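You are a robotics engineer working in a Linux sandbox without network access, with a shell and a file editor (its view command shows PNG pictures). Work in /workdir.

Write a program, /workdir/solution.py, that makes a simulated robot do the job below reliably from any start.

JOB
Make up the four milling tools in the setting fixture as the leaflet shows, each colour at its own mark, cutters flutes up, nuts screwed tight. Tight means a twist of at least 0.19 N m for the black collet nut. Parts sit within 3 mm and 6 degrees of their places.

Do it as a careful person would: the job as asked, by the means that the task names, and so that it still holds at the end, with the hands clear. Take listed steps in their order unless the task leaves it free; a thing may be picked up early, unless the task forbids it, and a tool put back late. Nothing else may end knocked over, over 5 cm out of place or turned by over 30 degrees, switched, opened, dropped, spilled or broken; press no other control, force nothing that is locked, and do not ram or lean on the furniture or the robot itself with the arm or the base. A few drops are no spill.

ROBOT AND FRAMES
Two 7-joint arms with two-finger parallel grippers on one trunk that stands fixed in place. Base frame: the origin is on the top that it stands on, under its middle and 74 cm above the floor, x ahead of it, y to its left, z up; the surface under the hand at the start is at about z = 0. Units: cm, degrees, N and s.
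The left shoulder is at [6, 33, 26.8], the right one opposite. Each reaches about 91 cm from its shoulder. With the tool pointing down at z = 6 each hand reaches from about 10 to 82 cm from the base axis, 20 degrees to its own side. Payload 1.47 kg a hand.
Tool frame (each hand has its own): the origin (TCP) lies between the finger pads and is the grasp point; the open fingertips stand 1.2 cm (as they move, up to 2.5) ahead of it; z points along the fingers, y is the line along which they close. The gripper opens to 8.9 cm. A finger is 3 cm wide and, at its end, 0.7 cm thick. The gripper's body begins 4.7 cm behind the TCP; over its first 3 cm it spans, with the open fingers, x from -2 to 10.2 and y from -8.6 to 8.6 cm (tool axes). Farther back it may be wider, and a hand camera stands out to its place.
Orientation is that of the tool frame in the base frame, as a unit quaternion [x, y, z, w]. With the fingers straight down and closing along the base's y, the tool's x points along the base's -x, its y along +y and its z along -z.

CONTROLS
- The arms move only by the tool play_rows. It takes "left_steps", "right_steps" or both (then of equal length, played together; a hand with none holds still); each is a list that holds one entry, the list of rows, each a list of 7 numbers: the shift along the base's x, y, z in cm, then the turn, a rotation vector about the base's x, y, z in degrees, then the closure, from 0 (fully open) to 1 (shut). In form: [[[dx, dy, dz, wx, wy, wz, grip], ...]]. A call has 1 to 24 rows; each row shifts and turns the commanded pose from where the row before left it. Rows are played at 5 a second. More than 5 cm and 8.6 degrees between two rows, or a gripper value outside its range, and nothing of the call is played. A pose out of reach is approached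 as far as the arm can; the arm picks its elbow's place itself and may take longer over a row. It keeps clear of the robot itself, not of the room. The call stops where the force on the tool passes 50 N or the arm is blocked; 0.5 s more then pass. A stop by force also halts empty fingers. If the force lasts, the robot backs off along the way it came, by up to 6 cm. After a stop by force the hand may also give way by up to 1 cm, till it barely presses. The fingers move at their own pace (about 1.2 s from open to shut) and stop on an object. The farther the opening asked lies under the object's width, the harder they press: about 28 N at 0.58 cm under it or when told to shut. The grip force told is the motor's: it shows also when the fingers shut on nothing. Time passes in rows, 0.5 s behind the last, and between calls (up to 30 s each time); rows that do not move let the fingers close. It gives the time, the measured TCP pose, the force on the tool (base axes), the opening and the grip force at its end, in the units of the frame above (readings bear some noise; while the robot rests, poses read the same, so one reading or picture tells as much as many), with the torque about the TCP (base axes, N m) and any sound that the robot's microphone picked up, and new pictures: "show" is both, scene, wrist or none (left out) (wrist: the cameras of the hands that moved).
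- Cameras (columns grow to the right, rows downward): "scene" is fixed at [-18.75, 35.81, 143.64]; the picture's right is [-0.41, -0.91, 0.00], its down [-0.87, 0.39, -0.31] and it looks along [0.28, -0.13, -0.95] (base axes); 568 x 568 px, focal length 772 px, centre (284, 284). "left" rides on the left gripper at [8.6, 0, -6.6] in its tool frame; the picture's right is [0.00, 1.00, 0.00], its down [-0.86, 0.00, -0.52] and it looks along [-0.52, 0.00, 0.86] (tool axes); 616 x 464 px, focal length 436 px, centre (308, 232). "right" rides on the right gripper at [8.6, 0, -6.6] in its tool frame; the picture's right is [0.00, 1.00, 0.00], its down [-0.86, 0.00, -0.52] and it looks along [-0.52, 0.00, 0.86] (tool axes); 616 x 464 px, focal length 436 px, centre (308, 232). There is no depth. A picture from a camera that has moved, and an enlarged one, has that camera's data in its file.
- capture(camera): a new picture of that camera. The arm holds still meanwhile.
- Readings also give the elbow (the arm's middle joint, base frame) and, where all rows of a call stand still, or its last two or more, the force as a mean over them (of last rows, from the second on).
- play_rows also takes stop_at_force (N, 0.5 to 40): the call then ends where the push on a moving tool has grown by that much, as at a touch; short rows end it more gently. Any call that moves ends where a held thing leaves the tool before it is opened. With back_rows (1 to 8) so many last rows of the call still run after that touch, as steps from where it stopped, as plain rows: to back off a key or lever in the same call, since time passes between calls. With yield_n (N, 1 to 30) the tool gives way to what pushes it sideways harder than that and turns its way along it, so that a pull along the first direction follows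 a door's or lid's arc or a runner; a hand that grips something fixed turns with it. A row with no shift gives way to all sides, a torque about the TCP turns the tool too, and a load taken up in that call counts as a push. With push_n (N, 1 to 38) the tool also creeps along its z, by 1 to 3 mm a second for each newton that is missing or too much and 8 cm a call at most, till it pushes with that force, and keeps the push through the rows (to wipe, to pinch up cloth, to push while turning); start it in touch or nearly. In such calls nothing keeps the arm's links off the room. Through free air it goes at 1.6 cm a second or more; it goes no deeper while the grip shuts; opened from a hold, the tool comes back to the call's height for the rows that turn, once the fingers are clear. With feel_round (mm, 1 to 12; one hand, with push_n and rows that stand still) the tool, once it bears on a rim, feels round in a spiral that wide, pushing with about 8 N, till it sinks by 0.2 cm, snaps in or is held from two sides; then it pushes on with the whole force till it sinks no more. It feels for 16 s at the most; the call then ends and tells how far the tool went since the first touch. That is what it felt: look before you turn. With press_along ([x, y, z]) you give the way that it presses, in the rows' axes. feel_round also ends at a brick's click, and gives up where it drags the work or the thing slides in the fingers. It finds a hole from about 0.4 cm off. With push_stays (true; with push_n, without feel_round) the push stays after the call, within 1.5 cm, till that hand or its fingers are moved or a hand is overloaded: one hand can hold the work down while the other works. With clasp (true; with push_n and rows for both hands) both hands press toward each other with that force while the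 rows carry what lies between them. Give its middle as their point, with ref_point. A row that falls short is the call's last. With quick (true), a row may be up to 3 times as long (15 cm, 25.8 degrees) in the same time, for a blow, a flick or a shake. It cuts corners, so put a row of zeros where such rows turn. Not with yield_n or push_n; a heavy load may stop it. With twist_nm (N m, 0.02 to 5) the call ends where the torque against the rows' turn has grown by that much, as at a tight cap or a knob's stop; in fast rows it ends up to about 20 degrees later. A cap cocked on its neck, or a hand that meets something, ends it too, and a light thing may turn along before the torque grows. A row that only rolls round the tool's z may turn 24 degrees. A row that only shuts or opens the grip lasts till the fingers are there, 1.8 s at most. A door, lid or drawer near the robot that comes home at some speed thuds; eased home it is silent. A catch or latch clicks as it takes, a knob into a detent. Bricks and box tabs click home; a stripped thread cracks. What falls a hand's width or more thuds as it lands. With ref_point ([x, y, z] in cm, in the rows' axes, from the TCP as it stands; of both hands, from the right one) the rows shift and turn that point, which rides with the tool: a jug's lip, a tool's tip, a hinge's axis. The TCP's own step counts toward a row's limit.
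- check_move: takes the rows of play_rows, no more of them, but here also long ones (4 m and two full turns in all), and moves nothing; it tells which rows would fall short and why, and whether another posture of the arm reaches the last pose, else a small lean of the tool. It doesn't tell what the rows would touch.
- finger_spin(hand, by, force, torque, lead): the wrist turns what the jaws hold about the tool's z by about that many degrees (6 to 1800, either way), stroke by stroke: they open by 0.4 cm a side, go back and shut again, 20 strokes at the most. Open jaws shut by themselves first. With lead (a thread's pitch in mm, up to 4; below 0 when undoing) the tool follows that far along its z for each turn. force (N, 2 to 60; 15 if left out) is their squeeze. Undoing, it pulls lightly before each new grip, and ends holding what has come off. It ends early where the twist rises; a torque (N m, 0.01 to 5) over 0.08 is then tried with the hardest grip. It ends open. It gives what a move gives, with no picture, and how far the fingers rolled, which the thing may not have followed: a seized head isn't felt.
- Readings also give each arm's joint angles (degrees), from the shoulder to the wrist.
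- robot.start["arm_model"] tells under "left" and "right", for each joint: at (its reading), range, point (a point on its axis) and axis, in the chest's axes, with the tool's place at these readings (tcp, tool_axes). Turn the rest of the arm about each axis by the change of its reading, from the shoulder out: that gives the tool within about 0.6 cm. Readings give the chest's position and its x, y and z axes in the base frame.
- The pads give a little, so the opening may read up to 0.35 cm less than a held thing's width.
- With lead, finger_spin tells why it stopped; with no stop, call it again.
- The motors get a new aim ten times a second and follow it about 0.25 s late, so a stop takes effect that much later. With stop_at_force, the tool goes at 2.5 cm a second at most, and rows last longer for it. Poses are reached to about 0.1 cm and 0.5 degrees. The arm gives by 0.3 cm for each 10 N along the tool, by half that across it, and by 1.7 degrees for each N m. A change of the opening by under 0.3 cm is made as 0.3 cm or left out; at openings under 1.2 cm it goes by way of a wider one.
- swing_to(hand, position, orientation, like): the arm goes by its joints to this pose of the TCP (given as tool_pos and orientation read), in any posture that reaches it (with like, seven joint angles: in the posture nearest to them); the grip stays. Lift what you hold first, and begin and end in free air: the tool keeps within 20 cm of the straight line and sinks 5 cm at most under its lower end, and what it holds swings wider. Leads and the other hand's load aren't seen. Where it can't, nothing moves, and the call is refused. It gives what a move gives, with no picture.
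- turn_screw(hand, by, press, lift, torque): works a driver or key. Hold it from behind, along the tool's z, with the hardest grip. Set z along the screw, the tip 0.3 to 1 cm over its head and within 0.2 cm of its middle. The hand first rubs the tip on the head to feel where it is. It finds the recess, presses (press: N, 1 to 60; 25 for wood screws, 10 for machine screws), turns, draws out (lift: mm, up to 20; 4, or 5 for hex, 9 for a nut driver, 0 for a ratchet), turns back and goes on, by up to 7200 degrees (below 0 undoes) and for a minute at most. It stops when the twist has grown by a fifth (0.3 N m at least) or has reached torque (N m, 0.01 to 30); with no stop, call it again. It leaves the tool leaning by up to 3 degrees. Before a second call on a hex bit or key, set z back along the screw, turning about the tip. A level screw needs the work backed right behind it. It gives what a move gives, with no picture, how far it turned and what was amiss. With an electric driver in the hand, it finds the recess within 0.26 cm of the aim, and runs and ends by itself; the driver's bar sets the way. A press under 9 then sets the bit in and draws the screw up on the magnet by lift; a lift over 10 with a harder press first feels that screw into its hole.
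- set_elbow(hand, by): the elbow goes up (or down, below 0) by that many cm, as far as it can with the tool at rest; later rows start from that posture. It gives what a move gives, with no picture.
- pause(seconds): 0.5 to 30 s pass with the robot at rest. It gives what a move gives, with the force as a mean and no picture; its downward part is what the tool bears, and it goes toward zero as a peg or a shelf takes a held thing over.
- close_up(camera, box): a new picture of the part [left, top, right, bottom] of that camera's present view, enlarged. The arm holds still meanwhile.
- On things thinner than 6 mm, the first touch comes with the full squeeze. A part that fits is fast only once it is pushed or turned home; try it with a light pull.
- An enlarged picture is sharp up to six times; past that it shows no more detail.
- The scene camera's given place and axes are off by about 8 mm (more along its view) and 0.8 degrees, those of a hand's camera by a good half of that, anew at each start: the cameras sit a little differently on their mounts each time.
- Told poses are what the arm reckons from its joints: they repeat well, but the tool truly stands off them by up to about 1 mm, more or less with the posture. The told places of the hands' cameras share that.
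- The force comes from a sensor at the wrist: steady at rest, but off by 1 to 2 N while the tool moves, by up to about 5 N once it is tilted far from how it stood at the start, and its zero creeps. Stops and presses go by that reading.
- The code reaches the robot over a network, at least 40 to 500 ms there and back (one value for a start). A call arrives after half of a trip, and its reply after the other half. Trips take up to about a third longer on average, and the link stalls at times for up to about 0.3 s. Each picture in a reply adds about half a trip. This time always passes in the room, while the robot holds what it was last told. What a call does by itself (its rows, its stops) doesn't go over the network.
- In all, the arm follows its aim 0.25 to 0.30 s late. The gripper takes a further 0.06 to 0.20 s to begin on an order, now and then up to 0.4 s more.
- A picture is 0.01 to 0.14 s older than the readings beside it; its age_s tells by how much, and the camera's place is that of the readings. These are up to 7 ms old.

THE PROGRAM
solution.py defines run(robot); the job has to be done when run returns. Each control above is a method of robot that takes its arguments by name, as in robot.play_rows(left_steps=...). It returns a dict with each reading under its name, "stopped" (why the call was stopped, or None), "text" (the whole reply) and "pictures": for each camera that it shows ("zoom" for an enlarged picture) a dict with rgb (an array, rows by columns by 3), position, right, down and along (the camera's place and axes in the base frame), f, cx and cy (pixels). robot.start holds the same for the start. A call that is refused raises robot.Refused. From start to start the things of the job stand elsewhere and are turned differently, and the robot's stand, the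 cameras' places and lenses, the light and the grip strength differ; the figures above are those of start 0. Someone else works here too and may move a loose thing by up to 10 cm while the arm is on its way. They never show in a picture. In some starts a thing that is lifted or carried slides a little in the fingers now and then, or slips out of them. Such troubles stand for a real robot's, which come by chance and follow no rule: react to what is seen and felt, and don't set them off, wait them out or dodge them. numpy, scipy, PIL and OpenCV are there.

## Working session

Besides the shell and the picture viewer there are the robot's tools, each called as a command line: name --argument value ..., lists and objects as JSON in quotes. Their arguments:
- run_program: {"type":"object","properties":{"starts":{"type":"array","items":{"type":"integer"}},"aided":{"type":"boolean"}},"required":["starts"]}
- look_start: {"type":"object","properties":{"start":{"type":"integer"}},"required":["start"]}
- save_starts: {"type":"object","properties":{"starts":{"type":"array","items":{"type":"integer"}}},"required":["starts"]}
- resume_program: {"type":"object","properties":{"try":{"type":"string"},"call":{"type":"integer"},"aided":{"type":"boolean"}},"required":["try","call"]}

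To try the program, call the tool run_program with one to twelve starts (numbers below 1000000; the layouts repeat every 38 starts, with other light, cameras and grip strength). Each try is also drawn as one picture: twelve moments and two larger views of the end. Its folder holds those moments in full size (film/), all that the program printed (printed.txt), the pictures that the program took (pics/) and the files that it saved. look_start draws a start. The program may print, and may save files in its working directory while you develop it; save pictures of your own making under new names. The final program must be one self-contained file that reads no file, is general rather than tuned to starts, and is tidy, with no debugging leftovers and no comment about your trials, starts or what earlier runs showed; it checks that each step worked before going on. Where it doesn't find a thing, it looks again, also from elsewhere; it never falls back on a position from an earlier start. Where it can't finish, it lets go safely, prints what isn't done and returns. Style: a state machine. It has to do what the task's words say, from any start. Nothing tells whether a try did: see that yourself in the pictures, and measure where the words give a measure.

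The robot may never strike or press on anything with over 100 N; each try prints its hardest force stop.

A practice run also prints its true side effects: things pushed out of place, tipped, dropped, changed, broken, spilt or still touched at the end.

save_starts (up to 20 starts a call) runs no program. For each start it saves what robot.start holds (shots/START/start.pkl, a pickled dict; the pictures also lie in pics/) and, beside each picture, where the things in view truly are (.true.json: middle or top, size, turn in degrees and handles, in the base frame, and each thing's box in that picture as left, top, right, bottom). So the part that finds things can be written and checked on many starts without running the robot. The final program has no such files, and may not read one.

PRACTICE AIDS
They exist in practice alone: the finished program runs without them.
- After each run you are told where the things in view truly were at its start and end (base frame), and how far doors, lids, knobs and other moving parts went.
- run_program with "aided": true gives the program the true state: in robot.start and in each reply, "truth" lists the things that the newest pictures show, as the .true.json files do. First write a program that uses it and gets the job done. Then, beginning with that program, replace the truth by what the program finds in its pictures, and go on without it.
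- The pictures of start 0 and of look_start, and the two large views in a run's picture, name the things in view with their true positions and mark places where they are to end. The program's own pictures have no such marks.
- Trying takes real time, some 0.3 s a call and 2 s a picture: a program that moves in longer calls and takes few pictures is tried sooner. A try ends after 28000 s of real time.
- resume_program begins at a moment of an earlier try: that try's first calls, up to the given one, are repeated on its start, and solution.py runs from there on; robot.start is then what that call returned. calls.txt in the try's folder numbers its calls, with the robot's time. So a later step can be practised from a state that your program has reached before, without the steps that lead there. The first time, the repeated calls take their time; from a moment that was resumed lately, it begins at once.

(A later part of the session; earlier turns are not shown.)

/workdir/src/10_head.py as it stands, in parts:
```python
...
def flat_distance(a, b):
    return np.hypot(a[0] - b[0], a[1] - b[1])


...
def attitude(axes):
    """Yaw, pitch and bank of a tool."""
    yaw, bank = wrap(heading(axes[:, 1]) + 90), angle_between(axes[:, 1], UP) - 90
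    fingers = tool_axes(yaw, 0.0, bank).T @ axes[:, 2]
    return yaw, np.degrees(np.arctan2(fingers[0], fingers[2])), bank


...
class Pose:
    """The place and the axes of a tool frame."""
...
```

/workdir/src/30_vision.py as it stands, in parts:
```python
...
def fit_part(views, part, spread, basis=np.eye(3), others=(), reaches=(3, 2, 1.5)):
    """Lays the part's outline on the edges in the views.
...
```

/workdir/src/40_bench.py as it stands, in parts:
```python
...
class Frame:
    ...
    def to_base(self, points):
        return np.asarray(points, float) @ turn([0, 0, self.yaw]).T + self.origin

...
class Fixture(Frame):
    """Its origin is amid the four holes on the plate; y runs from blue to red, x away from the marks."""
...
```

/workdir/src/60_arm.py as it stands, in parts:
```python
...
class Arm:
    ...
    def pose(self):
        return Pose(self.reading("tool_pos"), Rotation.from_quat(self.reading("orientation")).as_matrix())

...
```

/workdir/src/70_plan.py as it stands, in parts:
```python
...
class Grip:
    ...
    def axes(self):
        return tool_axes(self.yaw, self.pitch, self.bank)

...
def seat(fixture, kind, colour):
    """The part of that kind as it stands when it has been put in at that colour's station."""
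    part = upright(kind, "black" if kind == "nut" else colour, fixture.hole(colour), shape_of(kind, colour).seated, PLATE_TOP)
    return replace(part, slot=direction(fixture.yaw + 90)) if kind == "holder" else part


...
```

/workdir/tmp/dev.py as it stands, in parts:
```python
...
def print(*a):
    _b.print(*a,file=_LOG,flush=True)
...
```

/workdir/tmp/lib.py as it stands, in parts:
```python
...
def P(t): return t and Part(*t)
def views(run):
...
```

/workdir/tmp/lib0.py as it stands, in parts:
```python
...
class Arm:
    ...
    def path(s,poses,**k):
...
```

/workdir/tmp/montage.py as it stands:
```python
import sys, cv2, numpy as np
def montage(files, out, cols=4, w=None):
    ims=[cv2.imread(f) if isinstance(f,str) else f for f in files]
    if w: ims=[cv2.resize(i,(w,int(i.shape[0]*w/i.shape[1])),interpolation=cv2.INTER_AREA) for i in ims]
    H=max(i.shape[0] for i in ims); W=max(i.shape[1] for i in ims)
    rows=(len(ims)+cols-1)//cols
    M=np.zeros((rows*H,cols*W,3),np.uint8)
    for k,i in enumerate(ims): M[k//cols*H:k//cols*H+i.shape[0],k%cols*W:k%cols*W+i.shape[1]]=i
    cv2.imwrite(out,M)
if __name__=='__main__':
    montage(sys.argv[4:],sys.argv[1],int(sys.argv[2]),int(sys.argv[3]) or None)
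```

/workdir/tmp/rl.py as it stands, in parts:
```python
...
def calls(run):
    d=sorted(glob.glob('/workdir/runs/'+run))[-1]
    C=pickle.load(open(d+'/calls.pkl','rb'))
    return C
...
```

```bash
cd /workdir; cat src/40_bench.py src/50_stock.py; cat tmp/dev.py tmp/p_feel.py tmp/lib.py
```

```text
# ---------------------------------------------------------------- fixture and leaflet

PLATE_TOP, PLATE_THICKNESS, STATION_PITCH, HOLE_RADIUS = 7.8, 1.2, 9.0, 1.64
PLATE = ((-5.0, 4.0), (-18.5, 18.5))
SUPPORTS = ((17.3, PLATE_TOP), (18.5, PLATE_TOP), (19.8, 1.1), (21.0, 0.6))     # y and height along a leg and its foot
MARK = ((-4.78, -3.02), (-2.98, 2.98))
SHEET_WIDTH, SHEET_RUN, SHEET_HEIGHT, LEAFLET_DEPTH = 42.0, 18.4, 26.3, 19.3


@dataclass(frozen=True, eq=False)
class Frame:
    """A place and a heading on the bench."""
    origin: np.ndarray
    yaw: float

    def to_base(self, points):
        return np.asarray(points, float) @ turn([0, 0, self.yaw]).T + self.origin

    def to_local(self, points):
        return (np.asarray(points, float) - self.origin) @ turn([0, 0, self.yaw])

    def changed(self, x):
        return replace(self, origin=self.origin + x[:3], yaw=self.yaw + x[3])


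def rectangle(xs, ys, z):
    """Points and tangents along the sides of a level rectangle."""
    sides = [([x, y, z], [0, 1, 0]) for x in xs for y in np.arange(ys[0] + 0.3, ys[1] - 0.2, 0.6)]
    sides += [([x, y, z], [1, 0, 0]) for y in ys for x in np.arange(xs[0] + 0.25, xs[1] - 0.2, 0.3)]
    return np.array(sides, float).transpose(1, 0, 2)


def slab(xs, ys):
    """Points all over a level rectangle, closest along its sides."""
    return np.vstack([rectangle(xs, ys, 0.0)[0], box_points(xs, ys, (0, 0), 1.8)[::2]])


class Fixture(Frame):
    """Its origin is amid the four holes on the plate; y runs from blue to red, x away from the marks."""

    @staticmethod
    def offset(colour):
        return np.array([0.0, (1.5 - COLOURS.index(colour)) * STATION_PITCH, 0.0])

    @classmethod
    def mark_offset(cls, colour):
        return cls.offset(colour) + [np.mean(MARK[0]), 0, 0]

    def hole(self, colour):
        return self.to_base(self.offset(colour))

    def edges(self, view, reach, parts=()):
        """The edges of plate, holes and marks in a view, where no part hides them."""
        spokes = direction(np.concatenate([np.arange(-48, 49, 6.0), np.arange(132, 229, 6.0)]))
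        rims = [np.array([self.offset(c) + HOLE_RADIUS * spokes, np.cross(UP, spokes)]) for c in COLOURS]
        groups = {"pale": np.concatenate([rectangle(*PLATE, 0.0), *rims], axis=1)}
        for colour in COLOURS:
            groups[colour] = rectangle(*MARK, 0.04)
            groups[colour][0] += self.offset(colour)
        found = []
        for name, (points, tangents) in groups.items():
            points, drawn = self.to_base(points), view.blank()
            if name in COLOURS:
                view.fill(drawn, points, 1)
            seen = view.read("free", points) > 0
            for part in parts:
                seen &= ~part.hides(points, view.eye)
            if seen.any():
                tangents = tangents[seen] @ turn([0, 0, self.yaw]).T
                found.append(Edges(view, points[seen], tangents, drawn, view.mask(name), reach))
        return found


def find_marks(view):
    """The fixture and the pixels of its marks, if the view shows two or more of them whole."""
    marks = []
    for colour in COLOURS:
        mask = cv2.morphologyEx(view.mask(colour), cv2.MORPH_CLOSE, np.ones((7, 7)))
        for contour in cv2.findContours(mask, cv2.RETR_EXTERNAL, cv2.CHAIN_APPROX_SIMPLE)[0]:
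            if cv2.contourArea(contour) > 100:
                flat = np.array([view.on_level(p + 0.5, PLATE_TOP)[:2] for p in cv2.convexHull(contour)[:, 0]])
                centre, sides, _ = cv2.minAreaRect(flat.astype(np.float32))
                if abs(max(sides) - 5.9) < 0.55 and abs(min(sides) - 1.7) < 0.45:
                    marks.append((colour, np.append(centre, PLATE_TOP)))
    best = None, {}
    for (colour_a, a), (colour_b, b) in combinations(marks, 2):
        if colour_a != colour_b:
            yaw = heading(a - b) - 90
            fixture = Fixture(a - turn([0, 0, yaw]) @ Fixture.mark_offset(colour_a), yaw)
            fitting = {colour: view.project(place) for colour, place in marks
                       if flat_distance(place, fixture.to_base(Fixture.mark_offset(colour))) < 1.3}
            if len(fitting) > max(len(best[1]), 1):
                best = fixture, fitting
    return best


def calibrate(camera, views, fixture):
    """Fits the camera's mount and the fixture's pose to views of the empty fixture.

    Gives the fixture as this arm reckons it, and the share of its edges that fit.
    """
    spread = np.array([0.6, 0.6, 0.6, 0.7, 0.7, 0.7, 3.0, 3.0, 0.001, 5.0])
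    fixture = replace(fixture, origin=np.append(fixture.origin[:2], PLATE_TOP))

    def placed(x):
        for view in views:
            view.remount(x[:6])
        return fixture.changed(x[6:])

    def mark_misses(x):
        guess = placed(x)
        return np.ravel([view.project(guess.to_base(Fixture.mark_offset(colour))) - pixel
                         for view, colour, pixel in marks])

    def edge_misses(x):
        guess = placed(x)
        return np.concatenate([e.misses(guess.to_base(local)) for e, local in edges])

    marks = [(view, colour, pixel) for view in views for colour, pixel in find_marks(view)[1].items()]
    x = solve(mark_misses, np.zeros(10), spread, 12.0)
    for reach in (10, 6, 3, 3, 2, 1.5):
        guess = placed(x)
        edges = [(e, guess.to_local(e.points)) for view in views for e in guess.edges(view, reach)]
        x = solve(edge_misses, x, spread, reach / 3)
    share = (abs(edge_misses(x)) < 1.0).sum() / max(sum(e.expected for e, _ in edges), 200)
    camera.mount, fixture = x[:6], placed(x)
    camera.gains = plate_balance(views, fixture)
    for view in views:
        view.refresh()
    return fixture, share


def plate_balance(views, fixture):
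    """The colour gains that make the bare plate grey."""
    spots = fixture.to_base(box_points((2.2, 3.3), (-17, 17), (0, 0), 1.0))
    colours = np.vstack([sample(view.rgb, view.project(spots)[None])[0][view.read("free", spots) > 0] for view in views])
    colours = colours[(colours.max(axis=1) < 235) & (colours.min(axis=1) > 40)].astype(np.float32)
    if len(colours) < 20:
        return np.ones(3, np.float32)
    return np.clip(np.median(colours.mean(axis=1, keepdims=True) / colours, axis=0), 0.85, 1.15)


def leaflet_contrast(views, origins, yaw, gap):
    """For each origin, how clearly the views show the border of the leaflet, looking that gap to either side of it."""
    slope = unit(np.array([SHEET_RUN, 0, SHEET_HEIGHT]))
    half, length = SHEET_WIDTH / 2, np.hypot(SHEET_RUN, SHEET_HEIGHT)
    border = [(np.array([0, y, 0]), slope) for y in np.linspace(2 - half, half - 2, 16)]
    border += [(slope * up + [0, side * half, 0], np.array([0, -side, 0]))
               for side in (-1, 1) for up in np.linspace(2, length - 2, 9)]
    border, inward = np.array(border).transpose(1, 0, 2)
    inner, outer = (origins[..., None, :] + Frame(np.zeros(3), yaw).to_base(border + way * gap * inward) for way in (1, -1))
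    return sum((view.read("pale", inner) * (view.read("free", outer) - view.read("pale", outer))
                - 0.5 * view.read("brown", inner)).mean(axis=-1) for view in views)


def find_leaflet(views, fixture, known=None):
    """The leaflet, which faces the fixture from behind: origin amid its front edge, x toward its back.

    A known pose of it stands unless the views show it clearly elsewhere.
    """
    places = fixture.to_base([(x, y, -PLATE_TOP) for x in np.arange(3, 36, 1.5) for y in np.arange(-24, 25, 2.0)])
    scores = {yaw: leaflet_contrast(views, places, yaw, 1.6) for yaw in fixture.yaw + np.arange(-24, 25, 4.0)}
    yaw = max(scores, key=lambda key: scores[key].max())
    x = np.append(places[scores[yaw].argmax()][:2], yaw)
    for gap in (1.0, 0.4):
        x, score = climb(lambda x: leaflet_contrast(views, x * [1, 1, 0], x[2], gap), x, (gap, gap, 2 * gap), 2)
    print(" leaflet", x.round(1), round(score, 2), known and round(leaflet_contrast(views, known.origin, known.yaw, 1.0), 2))  # DEV
    if known and score < max(leaflet_contrast(views, known.origin, known.yaw, 1.0), 0) + 0.4:
        return known
    return Frame(x * [1, 1, 0], x[2])


# ---------------------------------------------------------------- what stands on the bench

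ARM_BASES = np.array([[6.0, 33.0, 0.0], [6.0, -33.0, 0.0]])
POLE = np.zeros(3)
SURE = {"holder": 0.35, "collet": 0.35, "cutter": 0.15, "nut": 0.45}
RACK_MARGIN = {"holder": 4.0, "collet": 2.5, "cutter": 2.5}


def circle(centre, radius, z):
    count = int(4 * radius) + 6
    return np.array([centre[0], centre[1], z]) + radius * direction(np.arange(count) * 360 / count)


def rack_top(parts):
    """Points over the stand or block that holds these parts."""
    feet = np.array([part.foot[:2] for part in parts], np.float32)
    apart = np.linalg.norm(feet[:, None] - feet, axis=2)
    centre, sides, yaw = cv2.minAreaRect(feet[apart[apart.sum(axis=1).argmin()] < 14])
    x, y = np.array(sides) / 2 + RACK_MARGIN[parts[0].kind]
    return Frame(np.append(centre, parts[0].shape.rack), yaw).to_base(slab((-x, x), (-y, y)))


class Bench:
    """What is believed to stand where."""

    def __init__(self):
        self.fixture = self.leaflet = None
        self.loose = []     # parts that wait for their turn
        self.fitted = {}    # (kind, station's colour) -> part
        self.racks = []     # clouds of points for the stand and the blocks

    def feet(self):
        return [circle(base, 6.5, 2.0) for base in ARM_BASES] + [circle(POLE, 5.2, 4.0)]

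    def plate(self):
        points = np.vstack([slab(*PLATE), rectangle(*PLATE, -PLATE_THICKNESS)[0]])
        return [self.fixture.to_base(points)] if self.fixture else []

    def supports(self):
        points = [(x, side * y, z - PLATE_TOP) for x in np.linspace(*PLATE[0], 10) for side in (-1, 1) for y, z in SUPPORTS]
        return [self.fixture.to_base(points)] if self.fixture else []

    def sheet(self, berth=0.0):
        if not self.leaflet:
            return []
        half = SHEET_WIDTH / 2 + berth
        points = box_points((-berth, LEAFLET_DEPTH + berth), (-half, half), (0, 0), 1.8)[::2]
        points[:, 2] = np.minimum((points[:, 0] + berth) / SHEET_RUN, 1) * SHEET_HEIGHT
        return [self.leaflet.to_base(points)]

    def parts(self):
        return [*self.loose, *self.fitted.values()]

    def solids(self, but=(), berth=0.0):
        """The obstacles that leave no room under them."""
        parts = [part.cloud for part in self.loose if part not in but]
        return np.vstack(self.feet() + self.supports() + self.sheet(berth) + self.racks + parts)

    def obstacles(self, but=(), berth=0.0):
        parts = [part.cloud for part in self.fitted.values() if part not in but]
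        return np.vstack([self.solids(but, berth), *self.plate(), *parts])

    def stack(self, colour):
        return [self.fitted[kind, colour] for kind in KINDS if (kind, colour) in self.fitted]

    def open_ground(self, place):
        """Whether a loose part could be there."""
        if not (-12 < place[0] < 80 and abs(place[1]) < 88) or flat_distance(place, POLE) < 5.5:
            return False
        x, y, _ = self.leaflet.to_local(place)
        under_leaflet = 1 < x < SHEET_RUN and abs(y) < SHEET_WIDTH / 2 - 1
        return not under_leaflet and all(flat_distance(place, base) > 6.5 for base in ARM_BASES)

    def open_spots(self, but):
        """A few places round the fixture that are farthest from everything, each with that distance."""
        places = self.fixture.to_base(box_points((-18, 15), (-44, 44), (-PLATE_TOP, -PLATE_TOP), 3.0)[::2])
        obstacles, spots = self.obstacles(but).T, []
        rooms = np.array([flat_distance(obstacles, place).min() for place in places])
        for i in np.argsort(-rooms):
            if all(flat_distance(places[i], place) > 11 for place, _ in spots):
                spots.append((places[i], rooms[i]))
        return spots[:6]

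    def take_stock(self, views, kind):
        """Finds the parts of a kind that stand ready."""
        bodies = self.feet() + self.plate() + self.sheet() + [part.cloud for part in self.loose]
        views, parts = [view.without(bodies) for view in views], []
        for colour, count in [("black", len(COLOURS))] if kind == "nut" else [(colour, 1) for colour in COLOURS]:
            parts += [part for score, part in find_stored(views, kind, colour, self.open_ground)[:count] if score > SURE[kind]]
        self.loose += [find_slot(views, part) if kind == "holder" else part for part in parts]
        if parts and kind in RACK_MARGIN:
            self.racks.append(rack_top(parts))

    def unexplained(self, views):
        """The views without the leaflet, the marks and the paint of the known parts."""
        marks = self.fixture.to_base(box_points((PLATE[0][0], MARK[0][1] + 0.2), PLATE[1], (0, 0)))
        return [view.without([marks, *self.sheet(), *self.feet()], self.parts()) for view in views]

    def traces(self, views, kind, colour):
        """Where the views show signs of such a part that is not accounted for, as (strength, point)."""
        views = self.unexplained(views)
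        if kind == "nut":
            views = [view.without(self.plate() + [part.cloud for part in self.fitted.values()]) for view in views]
        return [(support, point) for support, point in sightings(views, kind, colour)
                if support > 1.4 and self.open_ground(point)
                and (kind != "nut" or evidence(views, upright(kind, colour, point, point[2] - 1.3, 0.0), 1.0)[0] > SURE[kind])]

    def add_if_shown(self, views, part):
        """Adds the part if the views bear it out and it is no other one; tells whether it did."""
        scores = sorted((likeness(view, part)[0] for view in views), reverse=True)
        print(" examine", part, part.at(part.shape.length / 2).round(2), round(part.tilt), np.round(scores, 2))  # DEV
        shown = scores[1] > 0.5 and scores[(len(views) - 1) // 2] > 0.3 and part.cloud[:, 2].min() > -0.5
        if shown and all(np.linalg.norm(part.middle - other.middle) > 0.8 for other in self.parts()):
            self.add(find_slot(views, part) if part.kind == "holder" and part.standing else part)
            return True
        return False

    def add(self, part):
        """Takes note of a part that has been found, and of what it stands in or lies on."""
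        points, pinch = self.obstacles(but=self.loose), part.at(part.shape.holds[0])
        under = points[(flat_distance(points.T, pinch) < 1.7) & (points[:, 2] < pinch[2] - 0.2)]
        floor = under[:, 2].max(initial=0.0)
        if part.standing and abs(part.foot[2] - part.shape.stored) < 0.25:
            floor = max(floor, part.shape.rack)
        self.loose.append(replace(part, floor=floor))

    def way_out(self, part, room=0.5):
        """The shift that brings a part on the bench out from under the plate, with that much room."""
        x, y, z = self.fixture.to_local(part.cloud).T
        (front, back), (_, end) = PLATE
        if not ((x > front - room) & (x < back + room) & (abs(y) < end)).any() or z.max() > 0:
            return np.zeros(3)
        return direction(self.fixture.yaw) * min(front - room - x.max(), back + room - x.min(), key=abs)

    def forget(self, part):
        self.loose = [other for other in self.loose if other is not part]


# ---------------------------------------------------------------- DEV HARNESS
import pickle as _pickle, time as _time, builtins as _b, traceback as _tb
_LOG=open('log.txt','w')
def print(*a):
    _b.print(*a,file=_LOG,flush=True)
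_T0=[_time.time(),4000]
class _Spy:
    def __init__(s,r):
        s._r=r; s.Refused=r.Refused; s.start=r.start; s.calls=[]; s.truth={}; s._keep('start',{},r.start)
    def _keep(s,name,k,r):
        q=dict(r)
        q['pictures']={c:dict(p,rgb=cv2.imencode('.png',p['rgb'],[cv2.IMWRITE_PNG_COMPRESSION,1])[1]) for c,p in r.get('pictures',{}).items()}
        s.calls.append((name,k,q))
        if r.get('pictures'): s.truth=r.get('truth')
        j=globals().get('_JOB')
        if j:
            tp=lambda p:p and (p.kind,p.colour,p.foot,p.axis,p.slot)
            q['ctx']=dict(state=[f.name for f in _tb.extract_stack() if f.name.upper() in State.__members__ or f.name in('calibrate_arm','find_fixture')],kind=j.kind,colour=j.colour,arm=j.arm.name,part=tp(j.plan and j.plan.grip.part),held=tp(j.arm.held),fitted={k:tp(p) for k,p in j.bench.fitted.items()},loose=[tp(p) for p in j.bench.loose])
    def __getattr__(s,name):
        def f(**k):
            if _time.time()-_T0[0]>_T0[1]: raise RuntimeError('DEV watchdog')
            try: r=getattr(s._r,name)(**k)
            except s.Refused as e:
                s.calls.append((name,k,{'refused':str(e)})); print('  #%d REFUSED'%(len(s.calls)-1),name,e); raise
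            s._keep(name,k,r); n=len(s.calls)-1
            g=lambda v:','.join('%g'%x for x in v)
            h=k.get('hand') or ('left' if 'left_steps' in k else 'right')
            if 'time_s' in r:
                ex=[l[:160] for l in r['text'].split('\n') if not l.startswith(('left_','right_','chest','time_s','head pan')) and 'allow' not in l and 'so far' not in l]
                print('  #%d'%n,name if name!='play_rows' else len(k[h+'_steps'][0]),h[0],r['time_s'],g(r[h+'_tool_pos']),'yp %.1f,%.1f'%attitude(Rotation.from_quat(r[h+'_orientation']).as_matrix())[:2],'F',g(r[h+'_force']),'Tz',r[h+'_ft_torque'][2],'w',r[h+'_width'],r[h+'_gripper_force'],'j',g(np.round(r[h+'_joint angles'])),*ex)
            else: print('  #%d'%n,name,k.get('camera',''),r['text'][:200] if name=='check_move' else '')
            return r
        return f
_init=Job.__init__
def _init2(s,r): _init(s,r); globals()['_JOB']=s
Job.__init__=_init2
_after=Job.after
def _after2(s,state,trouble):
    r=_after(s,state,trouble)
    if 'truth' in _SPY.start:
        for t in _SPY.capture(camera='scene').get('truth',[]):
            if s.kind and t['name'].endswith(s.kind) and t['name'].split()[0] in (s.colour,'black'): print(' truth',t['name'],t['centre'],t['yaw'],t['tilt'])
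    return r
Job.after=_after2
_run=run
def run(robot):
    spy=_Spy(robot); t0=_T0[0]=_time.time(); c0=_time.process_time()
    globals()['_SPY']=spy
    try: _run(spy)
    except BaseException:
        print(_tb.format_exc()[-1500:]); print("CRASH")
    finally:
        fr=lambda f:f and (f.origin,f.yaw)
        spy.calls[0][2]['cal']=dict({a.name:(a.camera.mount,a.camera.gains,fr(a.fixture)) for a in _JOB.arms},leaflet=fr(_JOB.bench.leaflet))
        _pickle.dump(spy.calls,open('calls.pkl','wb')); print('REAL %.0f CPU %.0f'%(_time.time()-t0,_time.process_time()-c0))
        for l in [l for l in open('log.txt') if not l.startswith(' ')][-6:]: _b.print(l[:160],end='')
def survey(s):
    arm=s.arm=s.arms[1]; arm.opening=0.0; home=arm.pose
    def tr():
        T=_SPY.capture(camera='right')['truth']; return [(t['centre'],t['tilt']) for t in T if t['name'] in('red milling cutter','red collet')]
    for mode,dx,dy in [('feel',.1,0),('feel',0,.2),('feel',-.2,0),('feel',0,-.3),('yield',.15,0),('yield',0,-.2),('hard',0,.15),('hard',-.2,0),('feel',.35,0),('feel',0,.4)]:
        h=home.moved(np.array([dx,dy,0]))
        arm.follow([h,h.raised(-2.5)],stride=.25,stop_at_force=5); z0=arm.pose.position[2]; t0=arm.link.latest['time_s']
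        if mode=='feel': arm.play([STILL]*2,push_n=8,feel_round=4,press_along=[0,0,-1])
        if mode=='yield': arm.play([STILL]*10,push_n=8,yield_n=1.5,press_along=[0,0,-1])
        if mode=='hard': arm.follow([h.raised(-3.2)],stride=.2,stop_at_force=18)
        r=arm.link.latest
        _b.print(mode,dx,dy,round(z0-home.position[2],2),(arm.pose.position-home.position).round(2),r['right_force'],round(r['time_s']-t0,1),tr(),str(r['stopped'])[:130])
        arm.follow([arm.pose.no_lower_than(home.position[2]),home],stride=1.0)
    return State.DONE
Job.survey=survey
Job.report=lambda s:0
import glob as _g
for _f in sorted(_g.glob('/workdir/src/*.py')): exec(compile(open(_f).read(),_f,'exec'))
from rl import *
from montage import montage
import time
np.set_printoptions(suppress=True,linewidth=170,precision=2)
def tpart(t):
    n=t['name'].split(); k=n[-1]; c=n[0]
    if k not in KINDS: return None
    p=upright(k,c,t['centre'],t["centre"][2]-shape_of(k,c).length/2,0.)
    return replace(p,slot=direction(float(t['yaw'])))
def overlay(v,parts,scale=1,crop=None):
    im=cv2.resize(v.rgb[...,::-1],None,fx=scale,fy=scale,interpolation=cv2.INTER_CUBIC)
    for p in parts:
        for q in v.project(p.outline(v.eye)[0] if isinstance(p,Part) else p)*scale-.5: cv2.circle(im,tuple(np.round(np.clip(q,-999,9999)*8).astype(int)),5,(255,0,255),-1,cv2.LINE_AA,3)
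    if crop: im=cv2.getRectSubPix(im,(crop,crop),tuple(float(a) for a in v.project(parts[0].middle)*scale))
    return im
def P(t): return t and Part(*t)
def views(run):
    "list of dict(n,name,view,ctx,truth parts,r)"
    C=calls(run); cal=C[0][2]['cal']; cams={}; out=[]
    for a in ('left','right'):
        cams[a]=Camera(); cams[a].mount,cams[a].gains=cal[a][:2]
    for n,(name,k,r) in enumerate(C):
        for c,p in r.get('pictures',{}).items():
            if n and c in cams and 'time_s' in r:
                x=dict(r['ctx'],n=n,r=r,cam=c,run=run,fixture=cal[c][2] and Fixture(*cal[c][2]),leaflet=cal['leaflet'] and Frame(*cal['leaflet']))
                x['view']=View(dec(p),cams[c],np.array(r[c+'_tool_pos']),r[c+'_width'])
                x['state']=x['state'][-1] if x['state'] else ''
                x['part']=P(x['part']); x['held']=P(x['held']); x['fitted']={k:P(v) for k,v in x['fitted'].items()}; x['loose']=[P(v) for v in x['loose']]
                x['truth']=[p for p in map(tpart,r.get('truth') or []) if p]
                out.append(x)
    return out
def crop(v,point,half,size=240,mask=None,parts=(),text=''):
    c=v.project(point); h=half*v.scale_at(point); k=size/(2*h)
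    M=np.array([[k,0,size/2-k*(c[0]-.5)-.5],[0,k,size/2-k*(c[1]-.5)-.5]])
    im=cv2.warpAffine(np.ascontiguousarray(v.rgb[...,::-1]),M,(size,size),flags=cv2.INTER_CUBIC)
    if mask:
        m=cv2.warpAffine(v.mask(mask),M,(size,size),flags=cv2.INTER_NEAREST)
        cv2.drawContours(im,cv2.findContours(m,cv2.RETR_LIST,cv2.CHAIN_APPROX_NONE)[0],-1,(255,255,0),1)
    for p in parts:
        for q in (v.project(p.outline(v.eye)[0])-c)*k+size/2-.5: cv2.circle(im,tuple(np.round(np.clip(q,-999,9999)*8).astype(int)),4,(255,0,255),-1,cv2.LINE_AA,3)
    cv2.putText(im,text,(2,12),0,.42,(0,0,0),3); cv2.putText(im,text,(2,12),0,.42,(255,255,255),1)
    return im
```

```bash
cd /workdir; ls runs | tail -30; cat tmp/rl.py; cat tmp/ev.sh tmp/lg.sh tmp/sm.py; du -sh runs; df -h . | tail -1
```

```text
020_start1
021_start1
022_start125
022_start126
022_start127
022_start128
023_start125
024_start125
025_start125
025_start126
025_start127
025_start128
026_start125
026_start129
026_start130
026_start131
027_start1
028_start161
028_start163
028_start165
028_start168
028_start170
028_start171
028_start172
028_start173
028_start174
028_start175
028_start180
028_start183
029_start168
import pickle, glob, cv2, numpy as np
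def calls(run):
    d=sorted(glob.glob('/workdir/runs/'+run))[-1]
    C=pickle.load(open(d+'/calls.pkl','rb'))
    return C
def dec(p): return dict(p,rgb=cv2.imdecode(p['rgb'],1)) if p['rgb'].ndim<3 else p
def shots(run):
    "yield (call no, arm, picture, last readings, truth)"
    last=None
    for n,(name,k,r) in enumerate(calls(run)):
        if 'time_s' in r: last=r
        for c,p in r.get('pictures',{}).items():
            if n: yield n,k.get('camera',c),dec(p),last,r.get('truth')
#!/bin/bash
# ev.sh run [from-pattern nth count]: events only
f=$(ls -d /workdir/runs/$1 | tail -1)/log.txt
awk '/^  #/{n=$1; next} !/STATE|elbow|calibration/{print n, $0}' $f > /tmp/ev.txt
if [ -n "$2" ]; then n=$(grep -n "$2" /tmp/ev.txt | sed -n "${3:-1}p" | cut -d: -f1); sed -n "$n,$((n+${4:-30}))p" /tmp/ev.txt; else grep -v '^#[0-9]*  ' /tmp/ev.txt; fi | sed 's/  */ /g' | cut -c1-${W:-170}
#!/bin/bash
# lg.sh run from-pattern nth count
f=$(ls -d /workdir/runs/$1 | tail -1)/log.txt
n=$(grep -n "$2" $f | sed -n "${3:-1}p" | cut -d: -f1)
sed -n "$((n-${5:-0})),$((n+${4:-30}))p" $f | sed 's/stopped in row \([0-9]*\) ([a-z]* hand): the force on the tool changed by as much.*/FORCE@\1/; s/stopped in row \([0-9]*\) ([a-z]* hand): the torque grew.*/TWIST@\1/' | sed "s# head pan, tilt: [[][-0-9., ]*[]]##" | if [ -z "$J" ]; then sed 's/ j [-0-9,]*//'; else cat; fi | cut -c1-${W:-260}
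"sm.py pattern: one line per step that had trouble"
import sys,glob,re
for d in sorted(glob.glob('/workdir/runs/'+sys.argv[1])):
    print('==',d[-12:]); cur=None; n=0; S={}; swings=0; odd=[]
    for l in open(d+'/log.txt'):
        l=l.rstrip()
        if l.startswith('  #'):
            n=l.split()[0]; swings+='swing_to' in l
            m=re.search(r'(leant on.*?N|passed its limit at \d+|blocked|REFUSED.*|heard: (?!thud)\w+)',l)
            if m: odd.append(n+' '+m.group(1)[:60])
            continue
        if l.startswith(' STATE'):
            w=l.split()
            if w[1]!='CHOOSE': cur=S.setdefault((w[2],w[3]),dict(ev=[],bad=False,n=n))
            continue
        if cur is None or l.startswith(('REAL','All four')): continue
        e=cur['ev']; num=lambda s:[float(x) for x in re.findall(r'-?\d+\.?\d*',s)]
        if l.startswith(('Not done','CRASH')) or 'Error' in l: odd.append(l[:110])
        elif not l.startswith(' '):
            cur['bad']=True
            t=re.sub(r'the (\w+ (holder|collet|cutter|nut)|\w+ hand) ?|did not get there: |stopped in row \d+ \(\w+ hand\): ','',l)
            e.append('X' if 'CHAOS' in l else n+' !'+t[:42])
        elif l.startswith(' truth') and 'nut' not in l: v=num(l); e.append('(%.0f,%.0f,%.0f t%.0f)'%(v[0],v[1],v[2],v[4]))
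        elif l.startswith(' plan'):
            v=num(l.split('cost')[1]); e.append('%s%.0f h%.1f w%.1f p%.0f%s>%s'%('L' if 'left' in l else 'R',v[0],v[1],v[2],v[4],'b%.0f'%v[5] if v[5] else '','lay' if len(v)>9 else '%.0f'%v[7]) if cur['bad'] else '')
        elif l.startswith(' held'): e.append('i')
        elif l.startswith(' proud'): e.append('pr%.1f'%num(l)[0])
    for k,c in S.items():
        if c['bad'] or 'i' in c['ev']: print(c['n'],k[1][0]+k[0][:3],' '.join(c['ev']).strip()[:int(sys.argv[2]) if len(sys.argv)>2 else 330])
    print(n,'swings',swings,*odd[:8],sep='; ')
5.1G	runs
/dev/vda        252G  6.7G   75G   9% /
```

```bash
cd /workdir/tmp; cat > i1.py <<'E'
from lib import *
import sys,glob,os
for d in sorted(glob.glob('/workdir/runs/028_*')):
    run=os.path.basename(d)
    try: V=views(run)
    except Exception as e: print(run,e); continue
    for x in V:
        if x['kind']=='cutter' and x['state'] in('carry',) and x['held'] is not None:
            v=x['view']; c=x['colour']; fx=x['fixture']
            held=v.pose.to_base(x['held']); T={(p.kind,p.colour):p for p in x['truth']}
            tt={t['name']:t for t in x['r']['truth']}
            if ('cutter',c) not in T or ('collet',c) not in T: continue
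            st=seat(fx,'collet',c); ho=seat(fx,'holder',c)
            if flat_distance(held.foot,st.foot)>1: continue
            f=fit_part([v],st,(0.15,0.15,0.001,.01,.01,.01),others=[held,ho])
            h=fit_part([v],held,(0.15,0.02,0.02,.01,.01,.01),v.pose.axes)
            A=v.pose.axes[:,:2]
            e=lambda a:np.round(a@A,2)
            print(run[-3:],x['n'],x['cam'][0],c[:3],np.round(attitude(v.pose.axes)[:2]),'true miss',e((T['cutter',c].foot-T['collet',c].foot)*[1,1,0]),'cutter err',e((T['cutter',c].foot-held.foot)*[1,1,0]),'seen collet',e(f.foot-st.foot),'seen cutter',e(h.foot-held.foot),'pred',e((h.foot-f.foot)*[1,1,0]),tt[c+' milling cutter']['tilt'],tt[c+' collet']['tilt'])
E
python3 i1.py
```

```text
161 158 r red [60. 10.] true miss [-0.05 -0.09] cutter err [-0.02 -0.04] seen collet [-0.    0.01] seen cutter [0.02 0.  ] pred [0.03 0.01] 0 0
161 173 r yel [60. -0.] true miss [ 0.09 -0.05] cutter err [ 0.04 -0.05] seen collet [ 0.07 -0.02] seen cutter [-0.01 -0.  ] pred [-0.13  0.05] 0 0
161 187 r gre [60. -0.] true miss [ 0.09 -0.05] cutter err [-0.02 -0.01] seen collet [-0.08  0.03] seen cutter [-0.03 -0.01] pred [ 0.05 -0.06] 0 0
161 202 r blu [30.  0.] true miss [0.17 0.1 ] cutter err [-0.04 -0.  ] seen collet [-0.07 -0.06] seen cutter [0.02 0.01] pred [0.18 0.1 ] 0 0
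163 156 r red [60.  0.] true miss [-0.09  0.05] cutter err [-0.05  0.01] seen collet [ 0.06 -0.02] seen cutter [ 0.   -0.02] pred [-0.08  0.02] 0 0
163 170 r yel [60.  0.] true miss [-0.04  0.14] cutter err [-0.05  0.04] seen collet [ 0.06 -0.02] seen cutter [ 0.   -0.02] pred [-0.02  0.08] 1 0
163 182 r gre [45. -0.] true miss [0. 0.] cutter err [-0.02  0.12] seen collet [-0.02 -0.01] seen cutter [ 0.02 -0.01] pred [ 0.01 -0.06] 0 0
163 194 r blu [30. -0.] true miss [-0.05  0.09] cutter err [-0.02  0.06] seen collet [ 0.09 -0.04] seen cutter [ 0.01 -0.03] pred [-0.08  0.02] 0 0
165 156 r red [60. -0.] true miss [-0.05 -0.09] cutter err [0.11 0.06] seen collet [0.02 0.07] seen cutter [-0.04  0.01] pred [-0.13 -0.09] 1 0
165 169 r yel [45.  0.] true miss [0. 0.] cutter err [0.01 0.03] seen collet [-0.01  0.06] seen cutter [-0.02  0.01] pred [ 0.07 -0.03] 0 0
165 181 r gre [30. -0.] true miss [0. 0.] cutter err [ 0.09 -0.03] seen collet [0.03 0.05] seen cutter [-0.01  0.  ] pred [0.01 0.02] 0 0
165 193 r blu [15. -0.] true miss [0. 0.] cutter err [ 0.09 -0.02] seen collet [ 0.06 -0.01] seen cutter [0.02 0.  ] pred [-0.05  0.02] 1 0
168 215 r red [60.  0.] true miss [0. 0.] cutter err [-0.05  0.04] seen collet [0.05 0.02] seen cutter [ 0. -0.] pred [0.   0.03] 0 0
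168 342 r red [30. 60.] true miss [0. 0.] cutter err [0.   0.05] seen collet [0.01 0.  ] seen cutter [-0.    0.01] pred [-0.03 -0.01] 1 0
168 360 r yel [45.  0.] true miss [0. 0.] cutter err [0.03 0.03] seen collet [0.05 0.  ] seen cutter [-0.02  0.  ] pred [-0.09  0.04] 0 0
168 372 r gre [30.  0.] true miss [ 0.14 -0.04] cutter err [0.02 0.08] seen collet [ 0.05 -0.03] seen cutter [ 0.05 -0.  ] pred [ 0.11 -0.03] 1 0
168 384 r blu [15.  0.] true miss [0. 0.] cutter err [-0.01  0.01] seen collet [ 0.   -0.02] seen cutter [0.02 0.  ] pred [0.02 0.06] 0 0
170 159 r red [60. -0.] true miss [-0.05 -0.09] cutter err [-0.01  0.02] seen collet [0.1  0.05] seen cutter [-0.02  0.  ] pred [-0.14 -0.08] 1 0
170 175 l yel [-45.   0.] true miss [0.   0.14] cutter err [0.03 0.04] seen collet [ 0.06 -0.03] seen cutter [0.04 0.02] pred [0.01 0.06] 1 0
170 187 l gre [-60.  -0.] true miss [0. 0.] cutter err [0.08 0.09] seen collet [0.04 0.02] seen cutter [0.01 0.01] pred [-0.03 -0.06] 0 0
170 200 r blu [45. -0.] true miss [0. 0.] cutter err [ 0.04 -0.01] seen collet [0.08 0.01] seen cutter [-0.01  0.02] pred [-0.16  0.01] 0 0
171 153 r red [60. 11.] true miss [0. 0.] cutter err [-0.    0.04] seen collet [0.03 0.06] seen cutter [ 0.01 -0.03] pred [-0.   -0.06] 1 0
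171 167 r yel [60.  0.] true miss [ 0.04 -0.14] cutter err [ 0.01 -0.05] seen collet [0.04 0.01] seen cutter [ 0.01 -0.03] pred [ 0.01 -0.08] 1 0
171 181 r gre [60. -0.] true miss [ 0.09 -0.05] cutter err [0.01 0.01] seen collet [-0.03  0.02] seen cutter [ 0.02 -0.03] pred [ 0.02 -0.05] 0 0
171 193 r blu [60.  0.] true miss [0.14 0.04] cutter err [0.05 0.06] seen collet [ 0.06 -0.05] seen cutter [ 0.01 -0.02] pred [-0.  0.] 1 0
172 198 r red [45.  0.] true miss [ 0.14 -0.14] cutter err [0.09 0.07] seen collet [-0.01  0.08] seen cutter [0.03 0.03] pred [ 0.04 -0.11] 0 0
172 299 r red [135.  80.] true miss [ 0.01 -0.07] cutter err [-0.   -0.09] seen collet [0.01 0.05] seen cutter [-0.02  0.01] pred [-0.02 -0.08] 1 0
172 319 r yel [45.  0.] true miss [0.07 0.07] cutter err [0.01 0.15] seen collet [ 0.04 -0.06] seen cutter [-0.01  0.03] pred [0.   0.07] 0 0
172 332 r gre [30. -0.] true miss [-0.04 -0.14] cutter err [0.06 0.07] seen collet [0.05 0.07] seen cutter [-0.04  0.03] pred [-0.16 -0.07] 1 0
172 346 r blu [-45.   0.] true miss [-0.    0.14] cutter err [0.17 0.06] seen collet [ 0.01 -0.02] seen cutter [0.05 0.04] pred [0.03 0.18] 1 0
173 193 r red [59.  0.] true miss [0.05 0.09] cutter err [0.02 0.05] seen collet [-0.    0.02] seen cutter [0.02 0.01] pred [0.07 0.02] 0 0
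173 207 r yel [60. -0.] true miss [-0.14 -0.04] cutter err [ 0.01 -0.02] seen collet [0.03 0.05] seen cutter [-0.02  0.02] pred [-0.18 -0.05] 0 0
173 221 r gre [60. -0.] true miss [0.05 0.09] cutter err [0.02 0.04] seen collet [-0.02 -0.03] seen cutter [0.03 0.01] pred [0.09 0.07] 0 0
173 233 r blu [44.  0.] true miss [ 0.14 -0.  ] cutter err [0.05 0.02] seen collet [-0.04  0.04] seen cutter [-0.02  0.01] pred [ 0.12 -0.08] 1 0
174 153 r red [60. 10.] true miss [0.05 0.09] cutter err [0.01 0.04] seen collet [0.05 0.01] seen cutter [0.01 0.  ] pred [-0.02  0.05] 0 0
174 168 r yel [45.  0.] true miss [ 0.07 -0.07] cutter err [ 0.01 -0.02] seen collet [ 0.02 -0.  ] seen cutter [-0.    0.01] pred [ 0.03 -0.03] 0 0
174 182 r gre [60.  0.] true miss [0. 0.] cutter err [0.06 0.05] seen collet [0.01 0.03] seen cutter [0.08 0.01] pred [ 0.01 -0.05] 1 0
174 200 l blu [-105.   -0.] true miss [0.03 0.1 ] cutter err [0.09 0.02] seen collet [-0.05 -0.01] seen cutter [-0.    0.01] pred [-0.02  0.07] 1 0
175 172 r red [60. 10.] true miss [ 0.04 -0.14] cutter err [ 0.1  -0.07] seen collet [0.07 0.09] seen cutter [ 0.07 -0.01] pred [-0.03 -0.07] 0 0
175 184 r yel [60.  0.] true miss [0. 0.] cutter err [-0.01 -0.04] seen collet [0.09 0.01] seen cutter [ 0.04 -0.  ] pred [ 0.04 -0.02] 1 0
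175 196 r gre [60. -0.] true miss [-0.05 -0.09] cutter err [ 0.01 -0.03] seen collet [0.01 0.06] seen cutter [ 0.1  -0.01] pred [ 0.06 -0.06] 0 0
175 208 r blu [60.  0.] true miss [0.14 0.04] cutter err [ 0.13 -0.02] seen collet [-0.01 -0.02] seen cutter [ 0.04 -0.02] pred [0.04 0.04] 0 0
180 155 r red [60.  0.] true miss [0. 0.] cutter err [0.01 0.04] seen collet [0.02 0.  ] seen cutter [-0.   -0.01] pred [-0.02 -0.  ] 0 0
180 168 r yel [60.  0.] true miss [ 0.17 -0.1 ] cutter err [ 0.13 -0.01] seen collet [ 0.03 -0.02] seen cutter [ 0.06 -0.01] pred [ 0.09 -0.05] 0 0
180 180 r gre [45.  0.] true miss [-0.14 -0.14] cutter err [ 0.01 -0.01] seen collet [0.08 0.02] seen cutter [ 0.01 -0.01] pred [-0.14 -0.07] 0 0
180 194 r blu [-45.   0.] true miss [-0.07  0.07] cutter err [ 0.06 -0.05] seen collet [ 0.03 -0.07] seen cutter [ 0.02 -0.03] pred [-0.07  0.1 ] 1 0
183 158 r red [60.  0.] true miss [-0.22  0.01] cutter err [-0.02  0.04] seen collet [0.13 0.05] seen cutter [-0.03  0.03] pred [-0.21 -0.03] 1 0
183 181 r yel [45.  0.] true miss [0. 0.] cutter err [ 0.04 -0.  ] seen collet [0.02 0.06] seen cutter [-0.    0.01] pred [-0.05 -0.05] 0 0
183 193 r gre [30.  0.] true miss [-0.05  0.09] cutter err [ 0.04 -0.07] seen collet [ 0.   -0.05] seen cutter [0.01 0.01] pred [-0.01  0.12] 0 0
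183 205 r blu [-30.   0.] true miss [0. 0.] cutter err [ 0.04 -0.08] seen collet [ 0.12 -0.01] seen cutter [-0.01 -0.  ] pred [-0.08  0.02] 1 0
```

```bash
cd /workdir/tmp; W=200 ./lg.sh 028_start168 '#215 ' 1 26 0; cat > i2.py <<'E'
from lib import *
import sys,glob,os
for d in sorted(glob.glob('/workdir/runs/028_*')):
    run=os.path.basename(d); C=calls(run); cal=C[0][2]['cal']; prev=None
    for n,(name,k,r) in enumerate(C):
        c=r.get('ctx')
        if c and c['kind']=='cutter' and c['state'] and c['state'][-1]=='insert' and prev=='carry':
            a=c['arm']; pose=Pose(np.array(r[a+'_tool_pos']),Rotation.from_quat(r[a+'_orientation']).as_matrix())
            h=pose.to_base(P(c['held'])); s=seat(Fixture(*cal[a][2]),'cutter',c['colour'])
            print(run[-3:],n,c['colour'][:3],((h.foot-s.foot)*[1,1,0]@pose.axes[:,:2]).round(2),round(h.foot[2],2),round(h.tilt,1),r[a+'_force'],'STOP' if r['stopped'] else '',end=' | ' if c['colour']in('red','green') else '\n')
        prev=c and c['state'] and c['state'][-1]
E
python3 i2.py
```

```text
  #215 24 r 542.8 29.07,-1.42,23.92 yp 60.0,0.2 F -0.1,0.3,0.3 Tz 0.0 w 0.61 26.8
 firm 0.7
 STATE INSERT cutter red
  #216 12 r 546.1 29.08,-1.42,21.71 yp 60.0,0.2 F -0.3,0.4,0 Tz 0.0 w 0.61 26.7 FORCE@12
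  #217 2 r 547.1 29.09,-1.41,21.72 yp 60.0,0.2 F -0.2,0.5,0.1 Tz 0.0 w 0.61 27.2
 proud 3.21 True
  #218 5 r 548.7 28.98,-1.45,23.91 yp 60.1,-0.0 F -0.3,0.4,0.3 Tz 0.01 w 0.61 26.9
 STATE INSPECT cutter red
  #219 check_move  every row is in reach
  #220 24 l 554.6 25.36,22.51,58.85 yp -125.0,-13.3 F -0.3,-0.2,-0.4 Tz -0.03 w 8.83 0.1
  #221 12 l 557.6 13.1,6.39,53.27 yp 154.0,-20.1 F 0.1,-0.2,-0.1 Tz -0.01 w 8.83 0.1
  #222 24 l 563.0 13.1,6.34,41.31 yp 153.2,-20.1 F 0.1,-0.2,0.2 Tz -0.01 w 8.83 0.1
  #223 8 l 565.1 13.07,6.38,38.33 yp 153.2,-20.1 F -0.3,-0.6,0.1 Tz 0.02 w 8.83 0.2
  #224 check_move  left hand would fall short: row 3, 4, 5, 6, 7, 8, 9 (row 3: the arm is stretched; short by 1.3 cm and 23.0 degrees; another posture of the arm reaches the last pose)
  #225 check_move  left hand would fall short: row 3, 4, 5, 6, 7, 8, 9, 10 (row 3: the arm is stretched; short by 1.3 cm and 14.0 degrees; another posture of the arm reaches the last pose)
  #226 check_move  left hand would fall short: row 3, 4, 5, 6, 7, 8, 9, 10 (row 3: the arm is stretched; short by 1.2 cm and 16.0 degrees; another posture of the arm reaches the last pose)
  #227 24 l 571.2 27.39,38.14,58.94 yp -51.4,-6.9 F -0.3,-0.1,-0.1 Tz -0.02 w 8.83 0.0
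  #228 15 l 574.9 24.98,65.87,38.09 yp 30.0,0.1 F 0.3,-0.2,0.2 Tz -0.02 w 8.83 0.1
 held red cutter [0.67 0.58] [0.73 0.61] [-0.03 -0.02  0.04] 0.4 [28.94 -1.49 19.96] 0.7
  #229 3 r 578.0 28.98,-1.46,23.95 yp 60.1,0.2 F -0.1,0.5,0.3 Tz 0.01 w 0.61 27.4
 STATE INSERT cutter red
  #230 12 r 581.2 29.05,-1.39,21.7 yp 60.1,0.6 F -0.2,0.3,0.4 Tz 0.0 w 0.61 27.0 FORCE@12
  #231 2 r 582.2 29.06,-1.38,21.72 yp 60.1,0.6 F -0.4,0.5,0.4 Tz 0.0 w 0.61 26.3
 proud 3.17 True
  #232 5 r 583.8 29.03,-1.41,23.96 yp 59.6,0.2 F -0.4,0.6,0.1 Tz 0.0 w 0.61 26.6
 STATE INSPECT cutter red
  #233 check_move  left hand would fall short: row 1, 2 (row 1: the arm is stretched; short by 4.0 cm and 0.0 degrees; another posture of the arm reaches the last pose)
161 159 red [-0.04  0.04] 13.39 0.3 [-0.2, 0.1, -0.2]  | 161 174 yel [0.04 0.04] 13.47 0.1 [-0.5, 0.0, -0.5] 
161 188 gre [-0.04  0.05] 13.43 0.2 [-0.5, 0.3, -0.6]  | 161 203 blu [-0.03  0.  ] 13.43 0.1 [-0.5, 0.0, -1.0] 
163 157 red [-0.01  0.02] 13.54 0.1 [0.3, 0.1, -0.3]  | 163 171 yel [-0.04  0.02] 13.46 0.1 [0.4, -0.1, -0.4] 
163 183 gre [-0.01  0.05] 13.39 0.2 [0.2, -0.2, -0.4]  | 163 195 blu [-0.01 -0.02] 13.45 0.2 [0.5, -0.2, -0.6] 
165 157 red [ 0.06 -0.01] 13.39 0.3 [0.3, -0.3, -0.3]  | 165 170 yel [-0.01  0.01] 13.48 0.1 [0.5, 0.0, -0.5] 
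165 182 gre [-0.03 -0.02] 13.51 0.2 [2.1, -0.8, 0.1]  | 165 194 blu [ 0.03 -0.02] 13.47 0.2 [0.2, -0.2, -0.9] 
168 216 red [0.04 0.05] 13.8 0.2 [-0.3, 0.4, 0.0] STOP | 168 361 yel [-0.03  0.04] 13.4 0.3 [-0.2, 0.2, 0.0] 
168 373 gre [-0.07  0.08] 13.52 0.5 [-0.7, 0.8, -0.3]  | 168 385 blu [ 0.07 -0.02] 13.79 0.3 [-0.3, 0.5, -0.1] STOP
170 160 red [0.06 0.05] 13.44 0.3 [0.1, 0.0, -0.3]  | 170 176 yel [-0.03 -0.07] 13.45 0.3 [0.2, -1.0, -0.5] 
170 188 gre [-0.04  0.01] 13.41 0.3 [0.4, -0.9, -0.6]  | 170 201 blu [0.04 0.01] 13.48 0.1 [-0.5, 0.1, -0.3] 
171 154 red [-0.03  0.04] 13.43 0.3 [0.2, 0.4, -0.4]  | 171 168 yel [-0.05 -0.02] 13.47 0.3 [0.2, 0.0, -0.8] 
171 182 gre [-0.03  0.02] 13.4 0.2 [-0.4, 0.0, -0.8]  | 171 194 blu [-0.03  0.06] 13.54 0.1 [-0.4, 0.1, -0.6] 
172 199 red [0.02 0.04] 13.82 0.1 [-0.3, -0.1, 0.0] STOP | 172 320 yel [ 0.   -0.02] 13.43 0.5 [0.0, 0.1, 0.1] 
172 333 gre [ 0.04 -0.01] 13.46 0.3 [0.3, 0.2, -0.1]  | 172 347 blu [ 0.02 -0.05] 13.8 0.2 [0.1, 0.3, -0.5] STOP
173 194 red [0.03 0.02] 13.45 0.6 [-0.3, 0.1, -0.1]  | 173 208 yel [0.05 0.02] 13.48 0.1 [-0.1, 0.2, -0.3] 
173 222 gre [-0.03 -0.  ] 13.46 0.2 [-0.1, 0.2, -0.1]  | 173 234 blu [-0.05 -0.04] 13.45 0.5 [-0.2, 0.1, -0.2] 
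174 154 red [-0.01  0.02] 13.43 0.3 [0.4, -0.2, 0.2]  | 174 169 yel [0.06 0.05] 13.49 0.4 [0.4, -0.7, 0.1] 
174 183 gre [-0.01  0.06] 13.52 0.3 [0.3, -0.5, -0.3]  | 174 201 blu [0.08 0.02] 13.47 0.2 [-0.6, 0.0, -0.4] 
175 173 red [0.02 0.07] 13.37 0.2 [0.1, -0.7, -0.2]  | 175 185 yel [-0.02  0.03] 13.46 0.3 [-0.2, 0.0, -0.4] 
175 197 gre [ 0.01 -0.02] 13.48 0.2 [0.6, -0.6, 0.1]  | 175 209 blu [-0.02  0.01] 13.86 0.1 [0.1, -0.1, 0.1] STOP
180 156 red [ 0.02 -0.03] 13.47 0.1 [-0.1, -0.5, -0.4]  | 180 169 yel [-0.07  0.  ] 13.41 0.2 [-0.1, -0.3, -0.6] 
180 181 gre [ 0.01 -0.01] 13.45 0.1 [0.1, -0.3, -0.6]  | 180 195 blu [ 0.01 -0.07] 13.75 0.4 [-0.1, -0.1, -0.8] STOP
183 182 yel [-0.02  0.04] 13.38 0.3 [0.3, -0.2, -0.4] 
183 194 gre [ 0.03 -0.  ] 13.45 0.1 [0.1, 0.0, -0.6]  | 183 206 blu [ 0.02 -0.01] 13.46 0.1 [0.6, 0.1, -0.3] 
```

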